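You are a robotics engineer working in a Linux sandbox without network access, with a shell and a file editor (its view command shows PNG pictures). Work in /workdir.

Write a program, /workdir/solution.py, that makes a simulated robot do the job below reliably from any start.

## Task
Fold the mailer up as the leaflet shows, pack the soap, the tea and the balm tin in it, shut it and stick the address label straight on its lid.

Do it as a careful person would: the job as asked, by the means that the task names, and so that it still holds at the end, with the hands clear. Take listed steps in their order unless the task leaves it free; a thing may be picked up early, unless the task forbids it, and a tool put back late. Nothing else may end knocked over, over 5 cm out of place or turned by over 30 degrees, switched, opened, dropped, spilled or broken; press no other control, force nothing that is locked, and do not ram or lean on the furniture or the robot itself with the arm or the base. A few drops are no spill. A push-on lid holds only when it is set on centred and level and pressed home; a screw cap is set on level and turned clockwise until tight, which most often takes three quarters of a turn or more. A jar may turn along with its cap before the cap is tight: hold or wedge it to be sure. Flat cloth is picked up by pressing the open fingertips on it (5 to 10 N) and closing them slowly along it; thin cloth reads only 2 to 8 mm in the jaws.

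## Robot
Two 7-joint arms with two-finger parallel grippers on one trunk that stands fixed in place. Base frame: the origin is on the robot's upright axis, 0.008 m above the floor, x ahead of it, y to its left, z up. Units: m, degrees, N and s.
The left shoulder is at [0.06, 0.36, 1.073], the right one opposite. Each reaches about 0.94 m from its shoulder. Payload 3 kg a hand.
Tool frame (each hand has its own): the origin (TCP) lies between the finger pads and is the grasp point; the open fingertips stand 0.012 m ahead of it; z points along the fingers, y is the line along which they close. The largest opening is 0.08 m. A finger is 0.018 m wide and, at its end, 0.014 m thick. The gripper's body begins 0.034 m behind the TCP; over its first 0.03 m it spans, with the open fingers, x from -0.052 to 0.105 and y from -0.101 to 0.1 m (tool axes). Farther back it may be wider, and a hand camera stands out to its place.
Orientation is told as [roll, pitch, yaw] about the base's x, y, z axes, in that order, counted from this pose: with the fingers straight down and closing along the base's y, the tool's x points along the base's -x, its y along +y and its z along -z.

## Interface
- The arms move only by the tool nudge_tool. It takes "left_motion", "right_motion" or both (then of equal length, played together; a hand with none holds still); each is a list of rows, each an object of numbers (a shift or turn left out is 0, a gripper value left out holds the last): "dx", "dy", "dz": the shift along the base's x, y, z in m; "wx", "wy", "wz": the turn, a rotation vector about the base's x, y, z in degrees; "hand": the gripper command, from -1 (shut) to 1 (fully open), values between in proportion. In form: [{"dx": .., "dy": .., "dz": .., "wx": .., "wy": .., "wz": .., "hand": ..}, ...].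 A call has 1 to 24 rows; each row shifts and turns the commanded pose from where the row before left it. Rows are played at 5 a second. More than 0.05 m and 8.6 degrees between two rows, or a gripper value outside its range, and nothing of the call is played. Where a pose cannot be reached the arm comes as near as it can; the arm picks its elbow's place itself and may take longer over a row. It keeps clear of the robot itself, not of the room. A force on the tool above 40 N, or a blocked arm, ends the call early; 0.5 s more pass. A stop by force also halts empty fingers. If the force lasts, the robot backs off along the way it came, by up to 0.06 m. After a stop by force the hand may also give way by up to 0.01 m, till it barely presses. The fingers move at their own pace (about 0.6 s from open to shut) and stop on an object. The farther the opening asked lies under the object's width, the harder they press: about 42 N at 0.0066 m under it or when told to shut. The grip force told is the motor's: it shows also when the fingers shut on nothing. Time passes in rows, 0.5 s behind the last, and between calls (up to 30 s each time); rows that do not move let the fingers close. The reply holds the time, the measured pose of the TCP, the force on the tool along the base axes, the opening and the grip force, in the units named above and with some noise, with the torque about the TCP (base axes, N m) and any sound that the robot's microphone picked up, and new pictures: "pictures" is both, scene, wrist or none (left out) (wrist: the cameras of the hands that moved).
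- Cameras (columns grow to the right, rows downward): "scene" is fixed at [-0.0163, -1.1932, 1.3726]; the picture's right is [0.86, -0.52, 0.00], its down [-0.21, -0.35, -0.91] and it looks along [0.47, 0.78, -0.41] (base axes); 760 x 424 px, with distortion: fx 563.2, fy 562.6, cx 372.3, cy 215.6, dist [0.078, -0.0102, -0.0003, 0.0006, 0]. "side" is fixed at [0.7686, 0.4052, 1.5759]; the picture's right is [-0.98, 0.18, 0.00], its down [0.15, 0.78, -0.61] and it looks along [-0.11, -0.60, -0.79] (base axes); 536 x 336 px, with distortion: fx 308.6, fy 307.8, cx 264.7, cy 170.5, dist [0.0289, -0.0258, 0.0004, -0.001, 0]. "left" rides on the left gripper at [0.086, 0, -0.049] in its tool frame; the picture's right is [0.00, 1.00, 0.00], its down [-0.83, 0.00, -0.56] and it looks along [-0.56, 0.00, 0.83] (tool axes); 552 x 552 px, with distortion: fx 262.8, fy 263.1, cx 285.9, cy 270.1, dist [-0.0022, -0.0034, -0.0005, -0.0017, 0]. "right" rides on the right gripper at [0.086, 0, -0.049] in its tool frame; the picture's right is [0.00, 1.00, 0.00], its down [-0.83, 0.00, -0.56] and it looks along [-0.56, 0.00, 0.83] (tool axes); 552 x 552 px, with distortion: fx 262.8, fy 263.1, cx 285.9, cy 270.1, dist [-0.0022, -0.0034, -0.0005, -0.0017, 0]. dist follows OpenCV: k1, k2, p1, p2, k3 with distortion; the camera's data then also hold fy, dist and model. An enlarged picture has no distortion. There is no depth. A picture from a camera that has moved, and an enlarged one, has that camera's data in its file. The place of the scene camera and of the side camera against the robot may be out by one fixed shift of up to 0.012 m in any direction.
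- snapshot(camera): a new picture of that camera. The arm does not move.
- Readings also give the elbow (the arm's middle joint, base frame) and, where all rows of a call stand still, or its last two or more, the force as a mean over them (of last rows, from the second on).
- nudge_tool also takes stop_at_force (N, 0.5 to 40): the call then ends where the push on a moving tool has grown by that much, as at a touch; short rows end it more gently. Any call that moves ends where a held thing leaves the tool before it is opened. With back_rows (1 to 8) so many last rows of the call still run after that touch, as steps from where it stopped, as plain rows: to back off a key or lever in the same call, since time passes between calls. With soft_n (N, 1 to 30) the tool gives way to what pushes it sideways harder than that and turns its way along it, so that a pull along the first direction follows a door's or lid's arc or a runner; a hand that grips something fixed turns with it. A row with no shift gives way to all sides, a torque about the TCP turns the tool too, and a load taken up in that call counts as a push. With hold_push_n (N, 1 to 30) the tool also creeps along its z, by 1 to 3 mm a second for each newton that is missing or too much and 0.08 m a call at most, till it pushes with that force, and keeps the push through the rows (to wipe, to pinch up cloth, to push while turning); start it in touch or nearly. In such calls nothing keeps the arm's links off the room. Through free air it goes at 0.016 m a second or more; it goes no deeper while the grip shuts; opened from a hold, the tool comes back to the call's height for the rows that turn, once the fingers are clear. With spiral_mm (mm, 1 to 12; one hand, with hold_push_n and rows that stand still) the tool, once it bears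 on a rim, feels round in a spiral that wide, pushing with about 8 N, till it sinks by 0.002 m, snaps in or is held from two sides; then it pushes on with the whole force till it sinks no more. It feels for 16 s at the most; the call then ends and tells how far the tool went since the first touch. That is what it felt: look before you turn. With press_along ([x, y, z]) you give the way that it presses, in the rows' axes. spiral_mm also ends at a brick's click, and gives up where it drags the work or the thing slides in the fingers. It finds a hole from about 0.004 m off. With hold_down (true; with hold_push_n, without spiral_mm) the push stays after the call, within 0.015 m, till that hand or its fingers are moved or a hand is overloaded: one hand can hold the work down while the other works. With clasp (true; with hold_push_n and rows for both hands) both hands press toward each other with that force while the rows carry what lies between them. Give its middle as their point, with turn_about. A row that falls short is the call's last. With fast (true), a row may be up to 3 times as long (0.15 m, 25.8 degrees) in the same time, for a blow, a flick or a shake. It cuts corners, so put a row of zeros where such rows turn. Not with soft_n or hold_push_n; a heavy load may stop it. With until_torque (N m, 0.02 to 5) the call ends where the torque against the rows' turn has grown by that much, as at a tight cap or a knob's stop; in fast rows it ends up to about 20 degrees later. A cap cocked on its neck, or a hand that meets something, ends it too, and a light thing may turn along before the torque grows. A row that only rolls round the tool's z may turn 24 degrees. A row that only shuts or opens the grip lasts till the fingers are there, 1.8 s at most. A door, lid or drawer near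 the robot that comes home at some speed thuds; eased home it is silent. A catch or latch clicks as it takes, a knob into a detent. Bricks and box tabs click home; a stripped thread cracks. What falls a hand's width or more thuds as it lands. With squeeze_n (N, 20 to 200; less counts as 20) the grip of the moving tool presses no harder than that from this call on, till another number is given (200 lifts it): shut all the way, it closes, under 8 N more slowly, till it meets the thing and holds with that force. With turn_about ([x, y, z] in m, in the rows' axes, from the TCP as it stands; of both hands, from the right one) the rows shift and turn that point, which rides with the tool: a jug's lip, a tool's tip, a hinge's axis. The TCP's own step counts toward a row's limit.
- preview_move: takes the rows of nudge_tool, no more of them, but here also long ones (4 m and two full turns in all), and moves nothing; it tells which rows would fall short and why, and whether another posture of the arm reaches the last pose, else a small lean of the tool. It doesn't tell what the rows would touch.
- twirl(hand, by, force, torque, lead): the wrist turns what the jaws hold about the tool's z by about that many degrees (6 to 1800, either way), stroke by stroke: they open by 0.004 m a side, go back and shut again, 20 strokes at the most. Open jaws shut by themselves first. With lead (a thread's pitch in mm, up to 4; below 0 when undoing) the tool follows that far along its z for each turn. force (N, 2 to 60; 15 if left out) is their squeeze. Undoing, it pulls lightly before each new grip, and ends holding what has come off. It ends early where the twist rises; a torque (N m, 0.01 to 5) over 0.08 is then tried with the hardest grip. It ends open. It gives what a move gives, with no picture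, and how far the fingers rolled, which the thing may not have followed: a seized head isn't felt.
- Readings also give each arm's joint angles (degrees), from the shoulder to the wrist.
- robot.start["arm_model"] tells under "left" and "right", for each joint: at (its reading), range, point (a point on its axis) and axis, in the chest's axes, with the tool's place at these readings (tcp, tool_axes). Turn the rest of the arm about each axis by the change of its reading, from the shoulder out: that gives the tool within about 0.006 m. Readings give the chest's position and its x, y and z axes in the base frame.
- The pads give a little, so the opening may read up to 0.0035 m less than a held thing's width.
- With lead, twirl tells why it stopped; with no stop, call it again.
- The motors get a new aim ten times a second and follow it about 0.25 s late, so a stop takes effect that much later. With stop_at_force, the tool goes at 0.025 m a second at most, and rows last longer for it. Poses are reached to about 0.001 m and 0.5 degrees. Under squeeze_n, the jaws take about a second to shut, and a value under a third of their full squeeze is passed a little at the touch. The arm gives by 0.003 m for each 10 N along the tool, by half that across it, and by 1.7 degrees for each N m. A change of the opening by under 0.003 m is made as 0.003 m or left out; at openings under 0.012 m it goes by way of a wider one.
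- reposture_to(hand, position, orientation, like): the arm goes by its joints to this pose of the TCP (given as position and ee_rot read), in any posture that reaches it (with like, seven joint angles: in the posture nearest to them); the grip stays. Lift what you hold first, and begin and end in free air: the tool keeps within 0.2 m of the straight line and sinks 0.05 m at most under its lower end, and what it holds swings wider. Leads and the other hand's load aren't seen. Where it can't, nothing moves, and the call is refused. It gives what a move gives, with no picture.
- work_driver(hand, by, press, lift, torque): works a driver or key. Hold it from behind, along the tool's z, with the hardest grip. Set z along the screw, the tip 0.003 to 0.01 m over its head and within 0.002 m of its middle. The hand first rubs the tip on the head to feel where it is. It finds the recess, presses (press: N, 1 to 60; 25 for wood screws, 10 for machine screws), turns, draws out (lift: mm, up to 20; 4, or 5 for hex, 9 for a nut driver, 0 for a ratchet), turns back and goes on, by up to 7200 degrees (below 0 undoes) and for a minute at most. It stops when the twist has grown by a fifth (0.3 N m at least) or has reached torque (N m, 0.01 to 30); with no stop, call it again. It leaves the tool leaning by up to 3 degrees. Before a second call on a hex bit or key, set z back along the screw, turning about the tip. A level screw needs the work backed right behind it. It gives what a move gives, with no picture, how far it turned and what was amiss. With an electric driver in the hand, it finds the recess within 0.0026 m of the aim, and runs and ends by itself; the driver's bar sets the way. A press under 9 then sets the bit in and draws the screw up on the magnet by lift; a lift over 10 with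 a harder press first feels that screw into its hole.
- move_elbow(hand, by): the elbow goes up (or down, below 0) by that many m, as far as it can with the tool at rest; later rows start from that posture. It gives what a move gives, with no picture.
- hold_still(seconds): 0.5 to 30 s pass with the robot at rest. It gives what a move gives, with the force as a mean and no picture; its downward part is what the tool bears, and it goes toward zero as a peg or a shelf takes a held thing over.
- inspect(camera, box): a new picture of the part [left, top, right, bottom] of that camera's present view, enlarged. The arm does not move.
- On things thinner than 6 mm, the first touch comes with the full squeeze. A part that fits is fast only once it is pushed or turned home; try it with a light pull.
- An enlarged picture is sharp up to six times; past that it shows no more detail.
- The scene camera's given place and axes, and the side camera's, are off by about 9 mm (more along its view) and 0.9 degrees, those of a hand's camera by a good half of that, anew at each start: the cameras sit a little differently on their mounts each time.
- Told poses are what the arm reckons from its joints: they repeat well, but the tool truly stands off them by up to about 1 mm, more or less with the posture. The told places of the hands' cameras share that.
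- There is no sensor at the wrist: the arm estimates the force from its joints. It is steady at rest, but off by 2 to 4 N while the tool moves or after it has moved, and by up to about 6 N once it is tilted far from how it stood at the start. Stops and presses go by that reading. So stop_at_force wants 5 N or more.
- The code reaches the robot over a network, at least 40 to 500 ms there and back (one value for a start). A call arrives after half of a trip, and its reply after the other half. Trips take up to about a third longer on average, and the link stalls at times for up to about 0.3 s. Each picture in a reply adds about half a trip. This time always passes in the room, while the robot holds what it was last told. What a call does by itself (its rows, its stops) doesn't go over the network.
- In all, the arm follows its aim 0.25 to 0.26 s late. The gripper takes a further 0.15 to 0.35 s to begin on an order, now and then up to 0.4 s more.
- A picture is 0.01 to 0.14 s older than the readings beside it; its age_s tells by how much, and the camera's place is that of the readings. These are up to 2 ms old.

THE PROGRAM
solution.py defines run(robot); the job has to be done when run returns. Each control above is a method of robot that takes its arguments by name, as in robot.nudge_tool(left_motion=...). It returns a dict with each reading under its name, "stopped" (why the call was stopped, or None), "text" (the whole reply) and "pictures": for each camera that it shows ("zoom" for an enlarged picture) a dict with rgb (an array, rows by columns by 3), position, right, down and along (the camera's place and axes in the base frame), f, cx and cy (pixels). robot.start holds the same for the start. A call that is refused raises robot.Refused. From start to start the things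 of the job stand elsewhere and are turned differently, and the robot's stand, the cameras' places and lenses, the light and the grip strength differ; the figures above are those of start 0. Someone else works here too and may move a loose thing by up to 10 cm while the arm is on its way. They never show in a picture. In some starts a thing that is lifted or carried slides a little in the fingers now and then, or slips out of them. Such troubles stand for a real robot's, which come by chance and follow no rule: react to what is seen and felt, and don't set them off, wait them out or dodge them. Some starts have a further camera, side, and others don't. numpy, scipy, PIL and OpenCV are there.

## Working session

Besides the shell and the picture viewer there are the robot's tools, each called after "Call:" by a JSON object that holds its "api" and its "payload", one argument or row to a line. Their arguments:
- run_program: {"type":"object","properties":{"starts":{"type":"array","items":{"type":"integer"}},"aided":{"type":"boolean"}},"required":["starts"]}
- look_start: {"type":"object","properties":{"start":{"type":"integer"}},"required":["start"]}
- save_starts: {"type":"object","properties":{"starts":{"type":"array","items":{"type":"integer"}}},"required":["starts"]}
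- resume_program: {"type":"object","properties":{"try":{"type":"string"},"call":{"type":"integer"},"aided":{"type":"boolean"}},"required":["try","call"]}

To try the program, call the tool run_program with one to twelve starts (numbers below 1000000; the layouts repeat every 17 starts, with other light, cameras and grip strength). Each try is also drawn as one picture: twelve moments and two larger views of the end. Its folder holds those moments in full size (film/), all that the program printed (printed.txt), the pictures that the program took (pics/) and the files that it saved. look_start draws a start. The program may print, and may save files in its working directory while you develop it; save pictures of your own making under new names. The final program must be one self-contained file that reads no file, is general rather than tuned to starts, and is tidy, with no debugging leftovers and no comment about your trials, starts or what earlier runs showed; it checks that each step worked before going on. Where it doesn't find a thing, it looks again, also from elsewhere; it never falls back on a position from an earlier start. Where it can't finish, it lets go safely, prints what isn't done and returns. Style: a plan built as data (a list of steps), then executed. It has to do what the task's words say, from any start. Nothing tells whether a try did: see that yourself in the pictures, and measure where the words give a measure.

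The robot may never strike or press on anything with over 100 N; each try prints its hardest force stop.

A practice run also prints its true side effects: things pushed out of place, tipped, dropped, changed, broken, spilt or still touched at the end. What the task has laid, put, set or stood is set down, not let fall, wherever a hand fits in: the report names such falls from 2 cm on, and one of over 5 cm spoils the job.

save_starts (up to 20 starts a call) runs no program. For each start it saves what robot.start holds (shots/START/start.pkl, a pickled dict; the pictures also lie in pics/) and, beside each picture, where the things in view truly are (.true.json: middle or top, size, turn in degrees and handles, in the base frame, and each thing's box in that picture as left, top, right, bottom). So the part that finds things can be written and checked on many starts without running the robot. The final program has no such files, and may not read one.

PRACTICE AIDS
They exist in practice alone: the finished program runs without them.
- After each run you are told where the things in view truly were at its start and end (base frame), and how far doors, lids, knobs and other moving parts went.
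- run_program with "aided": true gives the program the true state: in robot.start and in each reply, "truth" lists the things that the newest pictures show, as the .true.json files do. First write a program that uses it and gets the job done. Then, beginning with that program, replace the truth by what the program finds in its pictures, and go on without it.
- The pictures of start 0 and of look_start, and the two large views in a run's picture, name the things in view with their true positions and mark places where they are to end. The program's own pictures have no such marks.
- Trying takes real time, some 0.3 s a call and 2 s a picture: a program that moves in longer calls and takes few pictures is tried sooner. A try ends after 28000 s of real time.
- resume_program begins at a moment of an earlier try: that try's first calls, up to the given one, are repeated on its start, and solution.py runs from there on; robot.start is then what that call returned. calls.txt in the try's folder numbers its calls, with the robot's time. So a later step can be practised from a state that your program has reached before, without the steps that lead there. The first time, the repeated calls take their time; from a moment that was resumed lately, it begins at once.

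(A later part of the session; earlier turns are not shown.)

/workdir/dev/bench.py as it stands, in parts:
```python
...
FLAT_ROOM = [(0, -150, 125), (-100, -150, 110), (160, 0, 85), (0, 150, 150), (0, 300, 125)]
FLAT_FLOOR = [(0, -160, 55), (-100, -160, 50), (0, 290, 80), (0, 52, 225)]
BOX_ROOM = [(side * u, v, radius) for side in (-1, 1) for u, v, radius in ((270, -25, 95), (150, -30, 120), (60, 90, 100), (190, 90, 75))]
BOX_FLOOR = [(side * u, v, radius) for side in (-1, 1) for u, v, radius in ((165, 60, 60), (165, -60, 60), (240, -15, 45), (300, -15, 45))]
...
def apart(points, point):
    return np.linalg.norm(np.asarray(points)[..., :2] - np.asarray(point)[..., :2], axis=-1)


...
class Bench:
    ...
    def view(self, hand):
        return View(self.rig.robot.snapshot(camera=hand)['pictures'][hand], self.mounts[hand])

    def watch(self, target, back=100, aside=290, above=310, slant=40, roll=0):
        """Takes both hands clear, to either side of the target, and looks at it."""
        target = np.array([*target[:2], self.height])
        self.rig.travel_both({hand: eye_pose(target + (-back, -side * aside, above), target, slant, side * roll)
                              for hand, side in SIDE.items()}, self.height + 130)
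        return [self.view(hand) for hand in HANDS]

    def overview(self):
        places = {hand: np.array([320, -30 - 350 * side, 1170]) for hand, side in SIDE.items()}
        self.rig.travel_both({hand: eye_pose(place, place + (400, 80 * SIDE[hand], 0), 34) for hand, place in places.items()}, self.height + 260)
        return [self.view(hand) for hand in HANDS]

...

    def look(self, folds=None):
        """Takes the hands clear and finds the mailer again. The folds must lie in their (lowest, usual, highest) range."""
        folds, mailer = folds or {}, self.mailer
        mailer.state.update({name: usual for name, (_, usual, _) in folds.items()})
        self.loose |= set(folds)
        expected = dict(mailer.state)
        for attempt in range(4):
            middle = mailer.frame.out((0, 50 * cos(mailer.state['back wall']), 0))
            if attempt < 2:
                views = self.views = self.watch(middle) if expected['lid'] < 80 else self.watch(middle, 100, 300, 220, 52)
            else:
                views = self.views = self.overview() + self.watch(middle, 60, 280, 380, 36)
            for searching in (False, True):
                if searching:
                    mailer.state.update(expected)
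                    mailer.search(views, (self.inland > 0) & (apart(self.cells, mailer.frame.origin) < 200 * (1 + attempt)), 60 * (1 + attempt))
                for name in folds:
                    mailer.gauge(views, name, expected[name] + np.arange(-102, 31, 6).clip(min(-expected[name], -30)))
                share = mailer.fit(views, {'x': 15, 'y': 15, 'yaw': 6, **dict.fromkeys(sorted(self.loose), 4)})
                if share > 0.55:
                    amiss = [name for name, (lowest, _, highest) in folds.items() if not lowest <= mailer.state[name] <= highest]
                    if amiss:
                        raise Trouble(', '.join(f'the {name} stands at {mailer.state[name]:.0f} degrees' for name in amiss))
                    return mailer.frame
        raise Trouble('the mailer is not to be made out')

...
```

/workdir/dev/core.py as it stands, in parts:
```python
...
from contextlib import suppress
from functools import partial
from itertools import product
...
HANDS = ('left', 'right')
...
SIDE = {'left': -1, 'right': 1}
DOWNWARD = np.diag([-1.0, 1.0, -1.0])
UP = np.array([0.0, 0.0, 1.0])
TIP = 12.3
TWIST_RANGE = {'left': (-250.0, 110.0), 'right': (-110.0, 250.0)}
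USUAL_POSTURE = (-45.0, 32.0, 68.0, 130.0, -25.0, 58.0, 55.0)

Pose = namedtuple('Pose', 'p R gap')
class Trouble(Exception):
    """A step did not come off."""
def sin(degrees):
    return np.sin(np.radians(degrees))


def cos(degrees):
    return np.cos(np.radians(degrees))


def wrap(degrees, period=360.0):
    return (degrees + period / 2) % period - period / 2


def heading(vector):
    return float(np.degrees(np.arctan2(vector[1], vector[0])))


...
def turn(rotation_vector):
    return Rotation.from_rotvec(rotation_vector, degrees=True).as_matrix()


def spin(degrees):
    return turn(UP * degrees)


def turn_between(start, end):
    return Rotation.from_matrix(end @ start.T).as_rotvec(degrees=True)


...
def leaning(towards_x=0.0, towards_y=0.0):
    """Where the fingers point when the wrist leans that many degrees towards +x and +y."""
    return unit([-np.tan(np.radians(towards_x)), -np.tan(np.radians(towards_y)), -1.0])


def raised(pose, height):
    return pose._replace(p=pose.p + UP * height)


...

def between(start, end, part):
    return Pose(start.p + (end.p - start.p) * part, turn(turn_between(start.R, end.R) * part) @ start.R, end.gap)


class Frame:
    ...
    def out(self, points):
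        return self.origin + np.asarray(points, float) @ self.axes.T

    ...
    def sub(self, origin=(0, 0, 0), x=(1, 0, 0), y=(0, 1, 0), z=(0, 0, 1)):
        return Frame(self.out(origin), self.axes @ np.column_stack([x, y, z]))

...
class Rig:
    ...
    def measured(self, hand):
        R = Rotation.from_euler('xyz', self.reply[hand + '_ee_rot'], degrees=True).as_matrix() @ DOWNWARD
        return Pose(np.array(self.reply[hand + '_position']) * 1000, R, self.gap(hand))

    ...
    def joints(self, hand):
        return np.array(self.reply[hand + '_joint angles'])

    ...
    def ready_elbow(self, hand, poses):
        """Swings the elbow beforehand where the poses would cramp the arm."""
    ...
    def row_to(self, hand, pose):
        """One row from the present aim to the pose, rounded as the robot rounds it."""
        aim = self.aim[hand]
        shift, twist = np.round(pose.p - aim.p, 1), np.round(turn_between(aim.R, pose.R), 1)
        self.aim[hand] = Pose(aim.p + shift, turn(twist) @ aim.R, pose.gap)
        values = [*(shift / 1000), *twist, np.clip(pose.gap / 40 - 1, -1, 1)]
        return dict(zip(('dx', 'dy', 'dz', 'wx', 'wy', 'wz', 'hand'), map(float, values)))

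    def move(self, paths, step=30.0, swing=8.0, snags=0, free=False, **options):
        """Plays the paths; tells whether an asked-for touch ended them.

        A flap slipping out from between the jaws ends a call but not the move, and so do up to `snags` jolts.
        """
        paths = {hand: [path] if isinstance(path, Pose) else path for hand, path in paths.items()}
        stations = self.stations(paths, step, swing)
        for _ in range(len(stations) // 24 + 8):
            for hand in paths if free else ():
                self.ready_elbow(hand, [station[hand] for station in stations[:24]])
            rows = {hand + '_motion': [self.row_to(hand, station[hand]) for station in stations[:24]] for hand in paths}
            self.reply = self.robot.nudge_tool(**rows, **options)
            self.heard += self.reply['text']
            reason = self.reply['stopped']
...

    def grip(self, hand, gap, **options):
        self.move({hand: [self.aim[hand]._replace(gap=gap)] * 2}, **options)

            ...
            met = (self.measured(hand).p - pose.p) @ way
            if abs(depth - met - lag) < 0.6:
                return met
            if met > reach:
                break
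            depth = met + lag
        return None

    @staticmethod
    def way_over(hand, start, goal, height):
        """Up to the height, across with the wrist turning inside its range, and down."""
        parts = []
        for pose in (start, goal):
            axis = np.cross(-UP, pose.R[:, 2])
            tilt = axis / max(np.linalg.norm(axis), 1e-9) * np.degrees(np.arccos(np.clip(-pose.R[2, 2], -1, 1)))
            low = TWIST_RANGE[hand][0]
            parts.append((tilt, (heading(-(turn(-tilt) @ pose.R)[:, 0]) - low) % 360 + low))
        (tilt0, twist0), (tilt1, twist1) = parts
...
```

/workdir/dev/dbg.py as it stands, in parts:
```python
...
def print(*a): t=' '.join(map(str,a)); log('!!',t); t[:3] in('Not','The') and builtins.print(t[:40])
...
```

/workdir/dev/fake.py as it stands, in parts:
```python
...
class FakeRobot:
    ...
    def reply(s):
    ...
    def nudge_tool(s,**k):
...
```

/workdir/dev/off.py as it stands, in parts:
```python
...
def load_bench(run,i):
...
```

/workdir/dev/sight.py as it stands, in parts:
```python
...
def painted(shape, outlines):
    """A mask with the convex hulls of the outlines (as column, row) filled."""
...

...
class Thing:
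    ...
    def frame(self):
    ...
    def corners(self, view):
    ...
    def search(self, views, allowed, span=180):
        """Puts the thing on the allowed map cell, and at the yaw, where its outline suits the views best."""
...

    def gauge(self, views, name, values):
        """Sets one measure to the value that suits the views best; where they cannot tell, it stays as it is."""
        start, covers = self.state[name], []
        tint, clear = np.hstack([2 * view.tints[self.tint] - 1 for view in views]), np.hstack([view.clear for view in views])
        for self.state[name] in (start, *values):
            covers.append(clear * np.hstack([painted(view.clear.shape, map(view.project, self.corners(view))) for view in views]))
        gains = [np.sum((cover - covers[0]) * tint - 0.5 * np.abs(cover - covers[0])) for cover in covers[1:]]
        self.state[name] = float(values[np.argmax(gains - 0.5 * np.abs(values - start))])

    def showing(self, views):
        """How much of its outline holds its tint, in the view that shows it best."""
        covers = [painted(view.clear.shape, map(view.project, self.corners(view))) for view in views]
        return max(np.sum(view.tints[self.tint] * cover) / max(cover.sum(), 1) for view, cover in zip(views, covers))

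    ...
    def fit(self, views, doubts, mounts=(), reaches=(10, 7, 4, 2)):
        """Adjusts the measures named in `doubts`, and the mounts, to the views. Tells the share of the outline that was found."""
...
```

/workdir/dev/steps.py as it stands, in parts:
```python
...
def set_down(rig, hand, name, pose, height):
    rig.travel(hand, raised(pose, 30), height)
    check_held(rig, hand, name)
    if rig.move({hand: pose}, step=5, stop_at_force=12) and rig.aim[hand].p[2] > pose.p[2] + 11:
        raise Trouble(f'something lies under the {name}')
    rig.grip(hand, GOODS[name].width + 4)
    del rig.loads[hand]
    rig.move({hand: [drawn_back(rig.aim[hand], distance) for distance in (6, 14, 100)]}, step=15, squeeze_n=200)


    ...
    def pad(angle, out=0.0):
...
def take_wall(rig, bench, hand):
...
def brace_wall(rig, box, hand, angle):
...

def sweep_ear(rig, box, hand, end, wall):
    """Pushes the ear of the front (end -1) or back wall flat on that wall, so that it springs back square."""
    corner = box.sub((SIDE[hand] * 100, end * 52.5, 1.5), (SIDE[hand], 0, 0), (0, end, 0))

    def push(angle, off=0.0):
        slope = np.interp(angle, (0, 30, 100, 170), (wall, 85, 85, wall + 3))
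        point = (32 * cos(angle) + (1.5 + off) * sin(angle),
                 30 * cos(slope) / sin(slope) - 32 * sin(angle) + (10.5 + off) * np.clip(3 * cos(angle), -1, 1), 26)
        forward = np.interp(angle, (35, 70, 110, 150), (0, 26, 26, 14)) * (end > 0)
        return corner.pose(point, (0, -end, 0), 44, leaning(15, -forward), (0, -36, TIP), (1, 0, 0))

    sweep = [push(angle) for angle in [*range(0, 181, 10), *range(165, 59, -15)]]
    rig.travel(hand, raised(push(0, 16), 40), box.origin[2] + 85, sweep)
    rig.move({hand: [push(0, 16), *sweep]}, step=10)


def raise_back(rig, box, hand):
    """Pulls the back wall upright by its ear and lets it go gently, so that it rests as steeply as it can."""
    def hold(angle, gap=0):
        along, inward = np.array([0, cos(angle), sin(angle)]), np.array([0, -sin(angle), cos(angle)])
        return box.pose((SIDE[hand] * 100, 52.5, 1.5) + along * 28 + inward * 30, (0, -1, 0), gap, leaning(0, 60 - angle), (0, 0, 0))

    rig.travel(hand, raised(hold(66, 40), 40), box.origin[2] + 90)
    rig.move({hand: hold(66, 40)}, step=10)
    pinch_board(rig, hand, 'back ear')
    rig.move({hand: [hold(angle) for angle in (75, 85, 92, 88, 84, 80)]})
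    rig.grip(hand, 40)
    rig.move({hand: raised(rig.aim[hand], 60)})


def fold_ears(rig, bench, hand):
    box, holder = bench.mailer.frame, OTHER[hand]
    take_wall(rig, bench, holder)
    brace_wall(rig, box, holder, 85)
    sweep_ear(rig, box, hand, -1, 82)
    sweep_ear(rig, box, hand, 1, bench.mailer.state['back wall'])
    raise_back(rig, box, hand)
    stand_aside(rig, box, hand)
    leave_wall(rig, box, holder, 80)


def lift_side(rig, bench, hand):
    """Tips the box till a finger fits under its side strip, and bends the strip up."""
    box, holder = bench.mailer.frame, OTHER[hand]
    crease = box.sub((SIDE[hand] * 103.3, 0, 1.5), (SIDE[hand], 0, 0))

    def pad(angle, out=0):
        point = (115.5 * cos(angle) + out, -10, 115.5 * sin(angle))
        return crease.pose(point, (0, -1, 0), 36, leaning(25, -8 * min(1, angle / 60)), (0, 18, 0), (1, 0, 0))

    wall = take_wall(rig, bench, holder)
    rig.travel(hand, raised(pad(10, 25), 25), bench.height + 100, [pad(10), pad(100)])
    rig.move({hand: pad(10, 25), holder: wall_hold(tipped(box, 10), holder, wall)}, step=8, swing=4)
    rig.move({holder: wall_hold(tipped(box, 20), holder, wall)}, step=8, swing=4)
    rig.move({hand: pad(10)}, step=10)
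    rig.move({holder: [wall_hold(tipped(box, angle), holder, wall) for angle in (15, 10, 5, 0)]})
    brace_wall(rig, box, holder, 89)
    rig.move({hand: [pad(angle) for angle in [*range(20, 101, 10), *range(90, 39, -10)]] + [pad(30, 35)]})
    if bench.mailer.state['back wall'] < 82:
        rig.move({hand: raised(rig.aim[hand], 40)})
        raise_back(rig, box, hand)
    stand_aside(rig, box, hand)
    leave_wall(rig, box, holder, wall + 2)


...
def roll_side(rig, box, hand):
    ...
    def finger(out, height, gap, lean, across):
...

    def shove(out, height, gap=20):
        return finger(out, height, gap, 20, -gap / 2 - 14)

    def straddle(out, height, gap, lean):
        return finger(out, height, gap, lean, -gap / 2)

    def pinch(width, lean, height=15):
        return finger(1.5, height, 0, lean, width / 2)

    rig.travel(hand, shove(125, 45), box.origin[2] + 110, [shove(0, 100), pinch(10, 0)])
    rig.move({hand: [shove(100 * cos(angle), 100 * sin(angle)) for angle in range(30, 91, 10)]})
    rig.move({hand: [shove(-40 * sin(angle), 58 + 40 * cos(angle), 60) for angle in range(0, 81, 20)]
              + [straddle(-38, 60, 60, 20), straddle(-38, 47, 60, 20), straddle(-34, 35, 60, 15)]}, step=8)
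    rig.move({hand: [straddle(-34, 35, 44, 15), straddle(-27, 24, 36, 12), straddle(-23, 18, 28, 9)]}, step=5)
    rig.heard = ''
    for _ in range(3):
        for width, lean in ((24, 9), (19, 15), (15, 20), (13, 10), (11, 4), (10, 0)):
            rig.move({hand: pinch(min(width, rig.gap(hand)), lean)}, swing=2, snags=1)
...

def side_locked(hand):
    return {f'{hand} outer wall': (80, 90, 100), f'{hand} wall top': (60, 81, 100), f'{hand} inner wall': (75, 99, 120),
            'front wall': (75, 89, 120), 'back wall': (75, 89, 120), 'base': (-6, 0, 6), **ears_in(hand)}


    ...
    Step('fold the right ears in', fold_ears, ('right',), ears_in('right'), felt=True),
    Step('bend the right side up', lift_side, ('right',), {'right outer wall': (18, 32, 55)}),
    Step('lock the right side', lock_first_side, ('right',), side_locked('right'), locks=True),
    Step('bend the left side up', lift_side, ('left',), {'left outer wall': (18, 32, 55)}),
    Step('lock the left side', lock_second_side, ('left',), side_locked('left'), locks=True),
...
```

View /tmp/m.png

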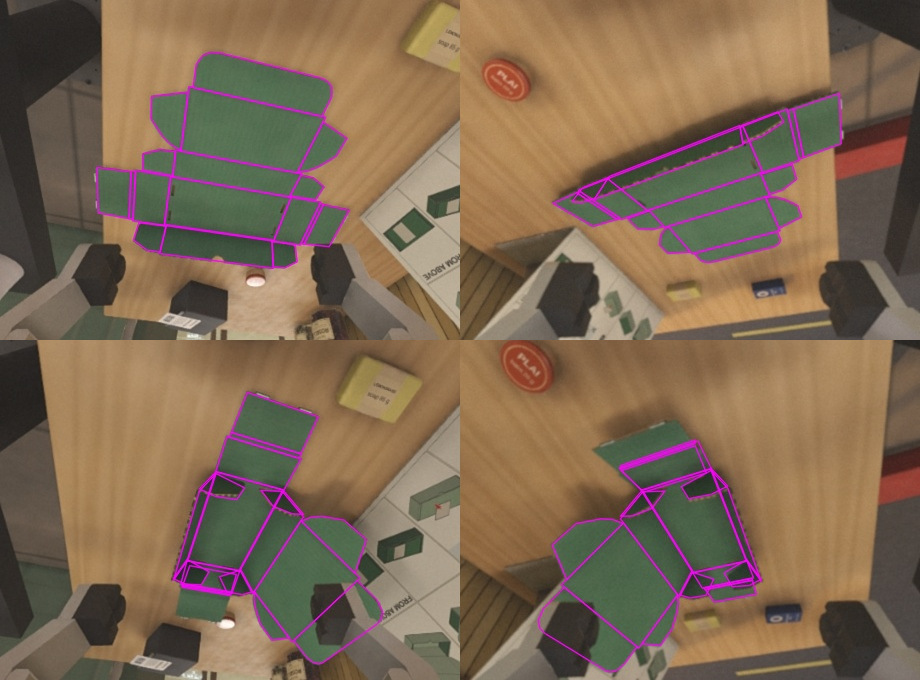

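```bash
cd /workdir && python - <<'E'
s=open('dev/core.py').read()
a=s.index("        paths = {hand: [path] if isinstance"); b=s.index("    def grip(")
s=s[:a]+'''        stations = self.stations({hand: [path] if isinstance(path, Pose) else path for hand, path in paths.items()}, step, swing)
        for _ in range(len(stations) // 24 + 8):
            hands = list(stations[0])
            for hand in hands if free else ():
                self.ready_elbow(hand, [station[hand] for station in stations[:24]])
            rows = {hand + '_motion': [self.row_to(hand, station[hand]) for station in stations[:24]] for hand in hands}
            self.reply, asked = self.robot.nudge_tool(**rows, **options), dict(self.aim)
            self.heard += self.reply['text']
            reason = self.reply['stopped'] or ''
            jolted, row = reason and 'left the tool' not in reason, re.search(r'row (\\d+)', reason)
            astray = HANDS if jolted else [hand for hand in hands if reason or f'{hand} hand out of reach' in self.reply['text']]
            for hand in astray:
                self.aim[hand] = self.measured(hand)._replace(gap=asked[hand].gap)
                if not reason and not close(asked[hand], self.aim[hand], 25, 15):
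                    raise Trouble(f'the {hand} arm cannot reach')
            if jolted and 'stop_at_force' in options:
                return True
            snags -= bool(jolted)
            if snags < 0 or reason and not row:
                raise Trouble(reason)
            stations = stations[min(int(row.group(1)), len(stations)) - 1 if row else 24:]
            if not stations:
                return False
            if astray:
                stations = self.stations({hand: [station.get(hand, asked[hand]) for station in stations] for hand in {*hands, *astray}}, step, swing)
        raise Trouble('a move kept being stopped')

'''+s[b:]
s=s.replace('''def between(''','''def close(pose, other, distance, angle):
    return np.linalg.norm(pose.p - other.p) < distance and np.linalg.norm(turn_between(pose.R, other.R)) < angle


def between(''')
a=s.index("    @staticmethod\n    def way_over")
s=s[:a]+'''    def way_over(self, hand, goal, height):
        """Up to the height, across with the wrist turning the way that its range allows, and down."""
        arm, start, parts, ways = self.arms[hand], self.aim[hand], [], []
        for pose in (start, goal):
            axis = np.cross(-UP, pose.R[:, 2])
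            tilt = axis / max(np.linalg.norm(axis), 1e-9) * np.degrees(np.arccos(np.clip(-pose.R[2, 2], -1, 1)))
            parts.append((np.array([*pose.p[:2], max(pose.p[2], height)]), tilt, heading(-(turn(-tilt) @ pose.R)[:, 0])))
        (place0, tilt0, twist0), (place1, tilt1, twist1) = parts
        short = wrap(twist1 - twist0)
        for twist in (short, short - np.copysign(360, short)):
            path = [start._replace(p=place0), *(
                Pose(place0 + (place1 - place0) * part, turn(tilt0 + (tilt1 - tilt0) * part) @ spin(twist0 + twist * part) @ DOWNWARD, goal.gap)
                for part in (1 / 3, 2 / 3, 1)), goal]
            wrist = reduce(arm.follow, [station[hand] for station in self.stations({hand: path}, 60, 20)], self.joints(hand))[6]
            ways.append((abs(wrist - arm.range[6].mean()), path))
            if ways[-1][0] < 160:
                break
        return min(ways, key=lambda way: way[0])[1]

    def travel(self, hand, goal, height, ahead=()):
        self.move({hand: self.way_over(hand, goal, height)}, free=True)
        self.ready_elbow(hand, [station[hand] for station in self.stations({hand: [goal, *ahead]}, 40, 12)])

    def travel_both(self, goals, height):
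        self.move({hand: self.way_over(hand, goal, height) for hand, goal in goals.items()}, step=40, free=True)
        self.aim.update({hand: self.measured(hand)._replace(gap=aim.gap) for hand, aim in self.aim.items() if not close(aim, self.measured(hand), 3, 2)})
'''
s=s.replace("from functools import partial","from functools import partial, reduce").replace("TWIST_RANGE = {'left': (-250.0, 110.0), 'right': (-110.0, 250.0)}\n","")
open('dev/core.py','w').write(s)

s=open('dev/sight.py').read()
a=s.index("    def gauge"); b=s.index("    def showing")
s=s[:a]+'''    def choose(self, views, options):
        """Takes on the measures that suit the views best; where they cannot tell, the ones listed earlier."""
        tint, clear, covers = np.hstack([2 * view.tints[self.tint] - 1 for view in views]), np.hstack([view.clear for view in views]), []
        for option in options:
            self.state.update(option)
            covers.append(clear * np.hstack([painted(view.clear.shape, map(view.project, self.corners(view))) for view in views]))
        gains = [np.sum((cover - covers[0]) * tint - 0.5 * np.abs(cover - covers[0])) - 2 * rank for rank, cover in enumerate(covers)]
        self.state.update(options[np.argmax(gains)])

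'''+s[b:]
open('dev/sight.py','w').write(s)

s=open('dev/bench.py').read()
a=s.index("    def look("); b=s.index("    def fix")
s=s[:a]+'''    def read_folds(self, guesses):
        """Fits the mailer to the last views, trying its folds from each guess on; tells the share of the outline that was found."""
        mailer, readings = self.mailer, []
        for guess in guesses:
            mailer.state.update(guess)
            for name, angle in guess.items():
                mailer.choose(self.views, [{name: angle + change} for change in sorted(range(-102, 103, 6), key=abs)
                                           if min(0, angle - 30) <= angle + change <= 125])
            readings.append({name: mailer.state[name] for name in guess})
        mailer.choose(self.views, readings)
        return mailer.fit(self.views, {'x': 15, 'y': 15, 'yaw': 6, **dict.fromkeys(sorted(self.loose), 4)})

    def look(self, folds=None):
        """Takes the hands clear and finds the mailer again. The folds must lie in their (lowest, usual, highest) range."""
        folds, mailer = folds or {}, self.mailer
        guesses = [{name: usual for name, (_, usual, _) in folds.items()}, {name: mailer.state[name] for name in folds}]
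        self.loose |= set(folds)
        mailer.state.update(guesses[0])
        expected = dict(mailer.state)
        for attempt in range(4):
            middle = mailer.frame.out((0, 50 * cos(expected['back wall']), 0))
            if attempt < 2:
                self.views = self.watch(middle) if expected['lid'] < 80 else self.watch(middle, 100, 300, 220, 52)
            else:
                self.views = self.overview() + self.watch(middle, 60, 280, 380, 36)
            for searching in (False, True):
                if searching:
                    mailer.state.update(expected)
                    mailer.search(self.views, (self.inland > 0) & (apart(self.cells, mailer.frame.origin) < 200 * (1 + attempt)), 60 * (1 + attempt))
                mailer.fit(self.views, {'x': 15, 'y': 15, 'yaw': 6}, reaches=(10, 6))
                if self.read_folds(guesses) > 0.55:
                    amiss = [name for name, (lowest, _, highest) in folds.items() if not lowest <= mailer.state[name] <= highest]
                    if amiss:
                        raise Trouble(', '.join(f'the {name} stands at {mailer.state[name]:.0f} degrees' for name in amiss))
                    return mailer.frame
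        raise Trouble('the mailer is not to be made out')

'''+s[b:]
s=s.replace("(0, 290, 80), (0, 52, 225)]","(0, 290, 60), (0, 385, 45), (0, 52, 225)]")
s=s.replace("((270, -25, 95),","((275, -15, 100),")
open('dev/bench.py','w').write(s)

s=open('dev/steps.py').read()
a=s.index("def sweep_ear"); b=s.index("def raise_back")
s=s[:a]+'''def sweep_ear(rig, box, hand, end, wall, first=0):
    """Pushes the ear of the front (end -1) or back wall flat on that wall, so that it springs back square."""
    corner = box.sub((SIDE[hand] * 100, end * 52.5, 1.5), (SIDE[hand], 0, 0), (0, end, 0))

    def push(angle, off=0.0):
        slope = np.interp(angle, (0, 30, 100, 170), (wall, max(wall, 85), max(wall, 85), wall))
        point = (32 * cos(angle) + (1.5 + off) * sin(angle),
                 30 * cos(slope) / sin(slope) - 32 * sin(angle) + 10.5 * np.clip(3 * cos(angle), -1, 1) + off * cos(angle), 26)
        forward = np.interp(angle, (35, 70, 110, 150), (0, 26, 26, 14)) * (end > 0)
        return corner.pose(point, (0, -end, 0), 44, leaning(15, -forward), (0, -36, TIP), (1, 0, 0))

    sweep = [push(angle) for angle in [*range(first, 181, 10), *range(165, 59, -15)]]
    rig.travel(hand, raised(push(first, 16), 40), box.origin[2] + 85, sweep)
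    rig.move({hand: [push(first, 16), *sweep]}, step=10)


'''+s[b:]
s=s.replace("sweep_ear(rig, box, hand, -1, 82)","sweep_ear(rig, box, hand, -1, 83)")
s=s.replace("""    wall = take_wall(rig, bench, holder)
    rig.travel(hand, raised(pad(10, 25)""","""    wall, upright = take_wall(rig, bench, holder), bench.mailer.state['back wall'] > 82
    if upright:
        brace_wall(rig, box, holder, 89)
        for end in (-1, 1):
            sweep_ear(rig, box, hand, end, 90, 60)
    rig.travel(hand, raised(pad(10, 25)""").replace("""    if bench.mailer.state['back wall'] < 82:
        rig.move""","""    if not upright:
        rig.move""").replace('''"""Tips the box till a finger fits under its side strip, and bends the strip up."""''','''"""Tips the box till a finger fits under its side strip, and bends the strip up. Ears that would bar it are pushed in first."""''')
s=s.replace("""    def shove(out, height, gap=20):
        return finger(out, height, gap, 20, -gap / 2 - 14)""","""    def shove(out, height, gap=12):
        return finger(out, height, gap, np.interp(out, (50, 100), (20, 10)), -gap / 2 - 14)""").replace("shove(125, 45)","shove(118, 40)")
s=s.replace("""    if rig.move({hand: pose}, step=5, stop_at_force=12) and""","""    if rig.move({hand: [raised(pose, height) for height in (10, 7, 4, 2, 0)]}, step=5, stop_at_force=12) and""")
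s=s.replace("{'right outer wall': (18, 32, 55)}","side_bent('right')").replace("{'left outer wall': (18, 32, 55)}","side_bent('left')")
s=s.replace("def side_locked(","""def side_bent(hand):
    return {f'{hand} outer wall': (18, 32, 55)}


def side_locked(""")
open('dev/steps.py','w').write(s)
E
python dev/fake.py 9 99 092_start19 092_start20; cat > /tmp/c.py <<'E'
import sys; sys.argv=sys.argv[:1]
exec(open('/workdir/dev/fake.py').read())
b=load_bench('092_start19',13); print(b.T['label feeder'], b.mailer.frame.origin)
E
python /tmp/c.py
```

```text
092_start19 edge 305 1 flat [508.  12.] box [568. 104.] swings 44
  13 roll_side:r           q6 41 q4 128 lim2 21 el 58..68 hands 4
092_start20 edge 306 7 flat [488. -72.] box [540.  52.] swings 37
  10 raise_back:l          q6 51 q4 133 lim7 7 el 51..57
  13 roll_side:r           q6 35 q4 131 lim2 26 el 53..64 hands 4
{'name': 'label feeder', 'centre': [0.551, -0.335, 0.781], 'size': [0.12, 0.118, 0.075], 'yaw': -103.0, 'tilt': 0, 'foot_top_z': [0.743, 0.818]} [570.4  96.2 743.1]
```

```bash
cd /workdir && ls && wc -l dev/*.py && cat mk.py
```

```text
__pycache__
dev
mk.py
pics
runs
shots
solution.py
start0
tools
   197 dev/bench.py
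    27 dev/collect.py
   326 dev/core.py
    88 dev/dbg.py
   115 dev/dbg_old.py
    78 dev/fake.py
    15 dev/geo.py
    90 dev/lib0.py
    42 dev/off.py
   209 dev/sight.py
   716 dev/steps.py
   406 dev/steps_old.py
  2309 total
#!/usr/bin/env python3
"""mk.py [last step] | mk.py RUN step [last]  (resume; prints the call) | mk.py final"""
import sys,pickle,zlib,base64,py_compile,os
os.chdir('/workdir'); a=sys.argv[1:]
s=''.join(open(f'dev/{n}.py').read() for n in('core','sight','bench','steps'))
if a!=['final']:
    s+=open('dev/dbg.py').read(); first,saved=0,{}
    if a and 'start' in a[0]:
        first,*call=map(int,a[1].split('@')); saved=pickle.load(open(f'runs/{a[0]}/state_{first:02d}.pkl','rb')); saved.update({'n':call[0],'skip':1} if call else {}); print('resume',a[0],'call',saved['n']); a=a[2:]
    s+=f"FIRST,LAST={first},{a[0] if a else 99}\nSAVED=pickle.loads(zlib.decompress(base64.b64decode({base64.b64encode(zlib.compress(pickle.dumps(saved)))})))\n"
open('solution.py','w').write(s); py_compile.compile('solution.py',doraise=True)
```

```bash
cd /workdir && cat dev/core.py
```

```text
import re
from collections import namedtuple
from contextlib import suppress
from functools import partial, reduce
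from itertools import product

import cv2
import numpy as np
from scipy.spatial.transform import Rotation

HANDS = ('left', 'right')
OTHER = {'left': 'right', 'right': 'left'}
SIDE = {'left': -1, 'right': 1}
DOWNWARD = np.diag([-1.0, 1.0, -1.0])
UP = np.array([0.0, 0.0, 1.0])
TIP = 12.3
USUAL_POSTURE = (-45.0, 32.0, 68.0, 130.0, -25.0, 58.0, 55.0)

Pose = namedtuple('Pose', 'p R gap')


class Trouble(Exception):
    """A step did not come off."""


def sin(degrees):
    return np.sin(np.radians(degrees))


def cos(degrees):
    return np.cos(np.radians(degrees))


def wrap(degrees, period=360.0):
    return (degrees + period / 2) % period - period / 2


def heading(vector):
    return float(np.degrees(np.arctan2(vector[1], vector[0])))


def unit(vector):
    vector = np.asarray(vector, float)
    return vector / np.linalg.norm(vector)


def turn(rotation_vector):
    return Rotation.from_rotvec(rotation_vector, degrees=True).as_matrix()


def spin(degrees):
    return turn(UP * degrees)


def turn_between(start, end):
    return Rotation.from_matrix(end @ start.T).as_rotvec(degrees=True)


def axes_from(z, x):
    z = unit(z)
    x = unit(np.asarray(x, float) - z * np.dot(z, x))
    return np.column_stack([x, np.cross(z, x), z])


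def leaning(towards_x=0.0, towards_y=0.0):
    """Where the fingers point when the wrist leans that many degrees towards +x and +y."""
    return unit([-np.tan(np.radians(towards_x)), -np.tan(np.radians(towards_y)), -1.0])


def raised(pose, height):
    return pose._replace(p=pose.p + UP * height)


def drawn_back(pose, distance):
    return pose._replace(p=pose.p - pose.R[:, 2] * distance)


def close(pose, other, distance, angle):
    return np.linalg.norm(pose.p - other.p) < distance and np.linalg.norm(turn_between(pose.R, other.R)) < angle


def between(start, end, part):
    return Pose(start.p + (end.p - start.p) * part, turn(turn_between(start.R, end.R) * part) @ start.R, end.gap)


class Frame:
    """An origin and three axes in the base frame; the axes may be mirrored."""

    def __init__(self, origin, axes):
        self.origin, self.axes = np.asarray(origin, float), np.asarray(axes, float)

    @property
    def yaw(self):
        return heading(self.axes[:, 0])

    def out(self, points):
        return self.origin + np.asarray(points, float) @ self.axes.T

    def into(self, points):
        return (np.asarray(points, float) - self.origin) @ self.axes

    def sub(self, origin=(0, 0, 0), x=(1, 0, 0), y=(0, 1, 0), z=(0, 0, 1)):
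        return Frame(self.out(origin), self.axes @ np.column_stack([x, y, z]))

    def pose(self, point, camera, gap, fingers=(0, 0, -1), at=(0, 0, TIP), side=None):
        """The hand with its point `at` on `point`; `at` counts its y towards `side`."""
        R = axes_from(self.axes @ fingers, self.axes @ camera)
        at = np.array(at, float)
        if side is not None:
            at[1] *= np.sign(R[:, 1] @ (self.axes @ side))
        return Pose(self.out(point) - R @ at, R, gap)


class Arm:
    """The joints of one arm, from the model that the robot tells at the start."""

    def __init__(self, start, hand):
        model, chest = start['arm_model'][hand], np.array(start['chest position']) * 1000
        self.zero, self.range = np.array(model['at']), np.array(model['range'])
        self.points, self.axes = chest + np.array(model['point']) * 1000, np.array(model['axis'])
        self.tool = Pose(chest + np.array(model['tcp']) * 1000, np.array(model['tool_axes']).T, 0)
        self.outward = 1 if hand == 'left' else -1

    def forward(self, joints):
        """The tool's pose, and a point on the axis and the axis of each joint."""
        R, shift, points, axes = np.eye(3), np.zeros(3), [], []
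        for point, axis, swing in zip(self.points, self.axes, turn(self.axes * (joints - self.zero)[:, None])):
            points.append(R @ point + shift)
            axes.append(R @ axis)
            R, shift = R @ swing, shift + R @ (point - swing @ point)
        return Pose(R @ self.tool.p + shift, R @ self.tool.R, 0), np.array(points), np.array(axes)

    def jacobian(self, joints):
        tool, points, axes = self.forward(joints)
        return tool, np.hstack([np.cross(axes, (tool.p - points) / 1000), axes]).T

    def follow(self, joints, pose):
        """The joints after the smallest change that brings the tool to the pose."""
        for _ in range(2):
            tool, J = self.jacobian(joints)
            miss = np.append(np.degrees((pose.p - tool.p) / 1000), turn_between(tool.R, pose.R))
            joints = joints + J.T @ np.linalg.solve(J @ J.T + 1e-4 * np.eye(6), miss)
        return joints

    def elbow(self, joints):
        """How many degrees the elbow is swung outward from its highest place."""
        shoulder, elbow, wrist = self.forward(joints)[1][[0, 3, 4]]
        out = unit(np.cross(UP, wrist - shoulder))
        return heading([(elbow - shoulder) @ unit(np.cross(wrist - shoulder, out)), (elbow - shoulder) @ out * self.outward])

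    def swings(self, joints):
        """Each way of swinging the elbow with the tool at rest, as the postures passed."""
        pose, ways = self.forward(joints)[0], [[joints]]
        for sense in (1, -1):
            way = [joints]
            for _ in range(30):
                free = np.linalg.svd(self.jacobian(way[-1])[1])[2][-1]
                free *= sense * np.sign(self.elbow(way[-1] + free) - self.elbow(way[-1]))
                way = way + [self.follow(way[-1] + 14 * free, pose)]
                if abs(self.elbow(way[-1]) - 35) > 55 or self.room(way[-1]) < min(3, self.room(way[-2])):
                    break
                ways.append(way)
        return ways

    def room(self, joints):
        return np.min([joints - self.range[:, 0], self.range[:, 1] - joints])

    def ease(self, joints, poses):
        """How well, in degrees, the arm keeps off a straight wrist, an upright shoulder and its stops along the poses."""
        ease = 90.0
        for pose in poses:
            joints = self.follow(joints, pose)
            ease = min(ease, joints[5], 1.5 * joints[1], 2 * self.room(joints), 70 - abs(self.elbow(joints) - 35))
        return ease


class Rig:
    """The two arms, moved by poses in millimetres."""

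    def __init__(self, robot):
        self.robot, self.reply = robot, robot.start
        self.aim = {hand: self.measured(hand) for hand in HANDS}
        self.arms = {hand: Arm(robot.start, hand) for hand in HANDS}
        self.heard, self.loads = '', {}

    def measured(self, hand):
        R = Rotation.from_euler('xyz', self.reply[hand + '_ee_rot'], degrees=True).as_matrix() @ DOWNWARD
        return Pose(np.array(self.reply[hand + '_position']) * 1000, R, self.gap(hand))

    def gap(self, hand):
        return self.reply[hand + '_gripper_width'] * 1000

    def force(self, hand):
        return np.array(self.reply[hand + '_wrist_force'])

    def joints(self, hand):
        return np.array(self.reply[hand + '_joint angles'])

    def reposture(self, hand, pose, joints):
        angles = Rotation.from_matrix(pose.R @ DOWNWARD).as_euler('xyz', degrees=True)
        try:
            self.reply = self.robot.reposture_to(hand=hand, position=(pose.p / 1000).tolist(), orientation=angles.tolist(),
                                                 like=joints.tolist())
        except self.robot.Refused:
            return False
        self.aim[hand] = (self.measured(hand) if self.reply['stopped'] else pose)._replace(gap=self.aim[hand].gap)
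        return not self.reply['stopped']

    def rest(self):
        """Takes the hands up over the table and gives the arms their usual posture."""
        goals = {hand: Pose(np.array([480.0, -300 * side, 1080]), DOWNWARD, 80) for hand, side in SIDE.items()}
        with suppress(Trouble, self.robot.Refused):
            self.travel_both(goals, 1000)
        for hand, goal in goals.items():
            arm, joints = self.arms[hand], np.array(USUAL_POSTURE)
            for part in np.linspace(0.2, 1, 8):
                joints = arm.follow(joints, between(arm.forward(joints)[0], goal, part))
            self.reposture(hand, goal, joints)

    def ready_elbow(self, hand, poses):
        """Swings the elbow beforehand where the poses would cramp the arm."""
        arm, joints = self.arms[hand], self.joints(hand)
        if arm.ease(joints, poses) < 28:
            way = max(arm.swings(joints), key=lambda way: min(arm.ease(way[-1], poses), 38) - 0.4 * len(way))
            for joints in way[:0:-2][::-1]:
                if not self.reposture(hand, self.aim[hand], joints):
                    break

    def stations(self, paths, step, swing):
        """The poses of the hands at the end of each row, both hands in step."""
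        stations, last = [], {hand: self.aim[hand] for hand in paths}
        for index in range(max(map(len, paths.values()))):
            goals = {hand: path[min(index, len(path) - 1)] for hand, path in paths.items()}
            count = int(np.ceil(max(max(np.linalg.norm(goal.p - last[hand].p) / step, 1,
                                        np.linalg.norm(turn_between(last[hand].R, goal.R)) / swing)
                                    for hand, goal in goals.items()) - 1e-6))
            stations += [{hand: between(last[hand], goal, (row + 1) / count) for hand, goal in goals.items()}
                         for row in range(count)]
            last = goals
        return stations

    def row_to(self, hand, pose):
        """One row from the present aim to the pose, rounded as the robot rounds it."""
        aim = self.aim[hand]
        shift, twist = np.round(pose.p - aim.p, 1), np.round(turn_between(aim.R, pose.R), 1)
        self.aim[hand] = Pose(aim.p + shift, turn(twist) @ aim.R, pose.gap)
        values = [*(shift / 1000), *twist, np.clip(pose.gap / 40 - 1, -1, 1)]
        return dict(zip(('dx', 'dy', 'dz', 'wx', 'wy', 'wz', 'hand'), map(float, values)))

    def move(self, paths, step=30.0, swing=8.0, snags=0, free=False, **options):
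        """Plays the paths; tells whether an asked-for touch ended them.

        A flap slipping out from between the jaws ends a call but not the move, and so do up to `snags` jolts.
        """
        stations = self.stations({hand: [path] if isinstance(path, Pose) else path for hand, path in paths.items()}, step, swing)
        for _ in range(len(stations) // 24 + 8):
            hands = list(stations[0])
            for hand in hands if free else ():
                self.ready_elbow(hand, [station[hand] for station in stations[:24]])
            rows = {hand + '_motion': [self.row_to(hand, station[hand]) for station in stations[:24]] for hand in hands}
            self.reply, asked = self.robot.nudge_tool(**rows, **options), dict(self.aim)
            self.heard += self.reply['text']
            reason = self.reply['stopped'] or ''
            jolted, row = reason and 'left the tool' not in reason, re.search(r'row (\d+)', reason)
            astray = HANDS if jolted else [hand for hand in hands if reason or f'{hand} hand out of reach' in self.reply['text']]
            for hand in astray:
                self.aim[hand] = self.measured(hand)._replace(gap=asked[hand].gap)
                if not reason and not close(asked[hand], self.aim[hand], 25, 15):
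                    raise Trouble(f'the {hand} arm cannot reach')
            if jolted and 'stop_at_force' in options:
                return True
            snags -= bool(jolted)
            if snags < 0 or reason and not row:
                raise Trouble(reason)
            stations = stations[min(int(row.group(1)), len(stations)) - 1 if row else 24:]
            if not stations:
                return False
            if astray:
                stations = self.stations({hand: [station.get(hand, asked[hand]) for station in stations] for hand in {*hands, *astray}}, step, swing)
        raise Trouble('a move kept being stopped')

    def grip(self, hand, gap, **options):
        self.move({hand: [self.aim[hand]._replace(gap=gap)] * 2}, **options)

    def bear(self, hand, pose, way, lag, reach=6.0):
        """Pushes along `way` from the pose till the arm gives by `lag` (about 2 N a millimetre).

        Tells how far past the pose it met something, or None where it met nothing within `reach`.
        """
        depth = lag
        for _ in range(12):
            self.move({hand: pose._replace(p=pose.p + way * depth)}, step=4)
            met = (self.measured(hand).p - pose.p) @ way
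            if abs(depth - met - lag) < 0.6:
                return met
            if met > reach:
                break
            depth = met + lag
        return None

    def way_over(self, hand, goal, height):
        """Up to the height, across with the wrist turning the way that its range allows, and down."""
        arm, start, parts, ways = self.arms[hand], self.aim[hand], [], []
        for pose in (start, goal):
            axis = np.cross(-UP, pose.R[:, 2])
            tilt = axis / max(np.linalg.norm(axis), 1e-9) * np.degrees(np.arccos(np.clip(-pose.R[2, 2], -1, 1)))
            parts.append((np.array([*pose.p[:2], max(pose.p[2], height)]), tilt, heading(-(turn(-tilt) @ pose.R)[:, 0])))
        (place0, tilt0, twist0), (place1, tilt1, twist1) = parts
        short = wrap(twist1 - twist0)
        for twist in (short, short - np.copysign(360, short)):
            path = [start._replace(p=place0), *(
                Pose(place0 + (place1 - place0) * part, turn(tilt0 + (tilt1 - tilt0) * part) @ spin(twist0 + twist * part) @ DOWNWARD, goal.gap)
                for part in (1 / 3, 2 / 3, 1)), goal]
            wrist = reduce(arm.follow, [station[hand] for station in self.stations({hand: path}, 60, 20)], self.joints(hand))[6]
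            ways.append((abs(wrist - arm.range[6].mean()), path))
            if ways[-1][0] < 160:
                break
        return min(ways, key=lambda way: way[0])[1]

    def travel(self, hand, goal, height, ahead=()):
        self.move({hand: self.way_over(hand, goal, height)}, free=True)
        self.ready_elbow(hand, [station[hand] for station in self.stations({hand: [goal, *ahead]}, 40, 12)])

    def travel_both(self, goals, height):
        self.move({hand: self.way_over(hand, goal, height) for hand, goal in goals.items()}, step=40, free=True)
        self.aim.update({hand: self.measured(hand)._replace(gap=aim.gap) for hand, aim in self.aim.items() if not close(aim, self.measured(hand), 3, 2)})
```

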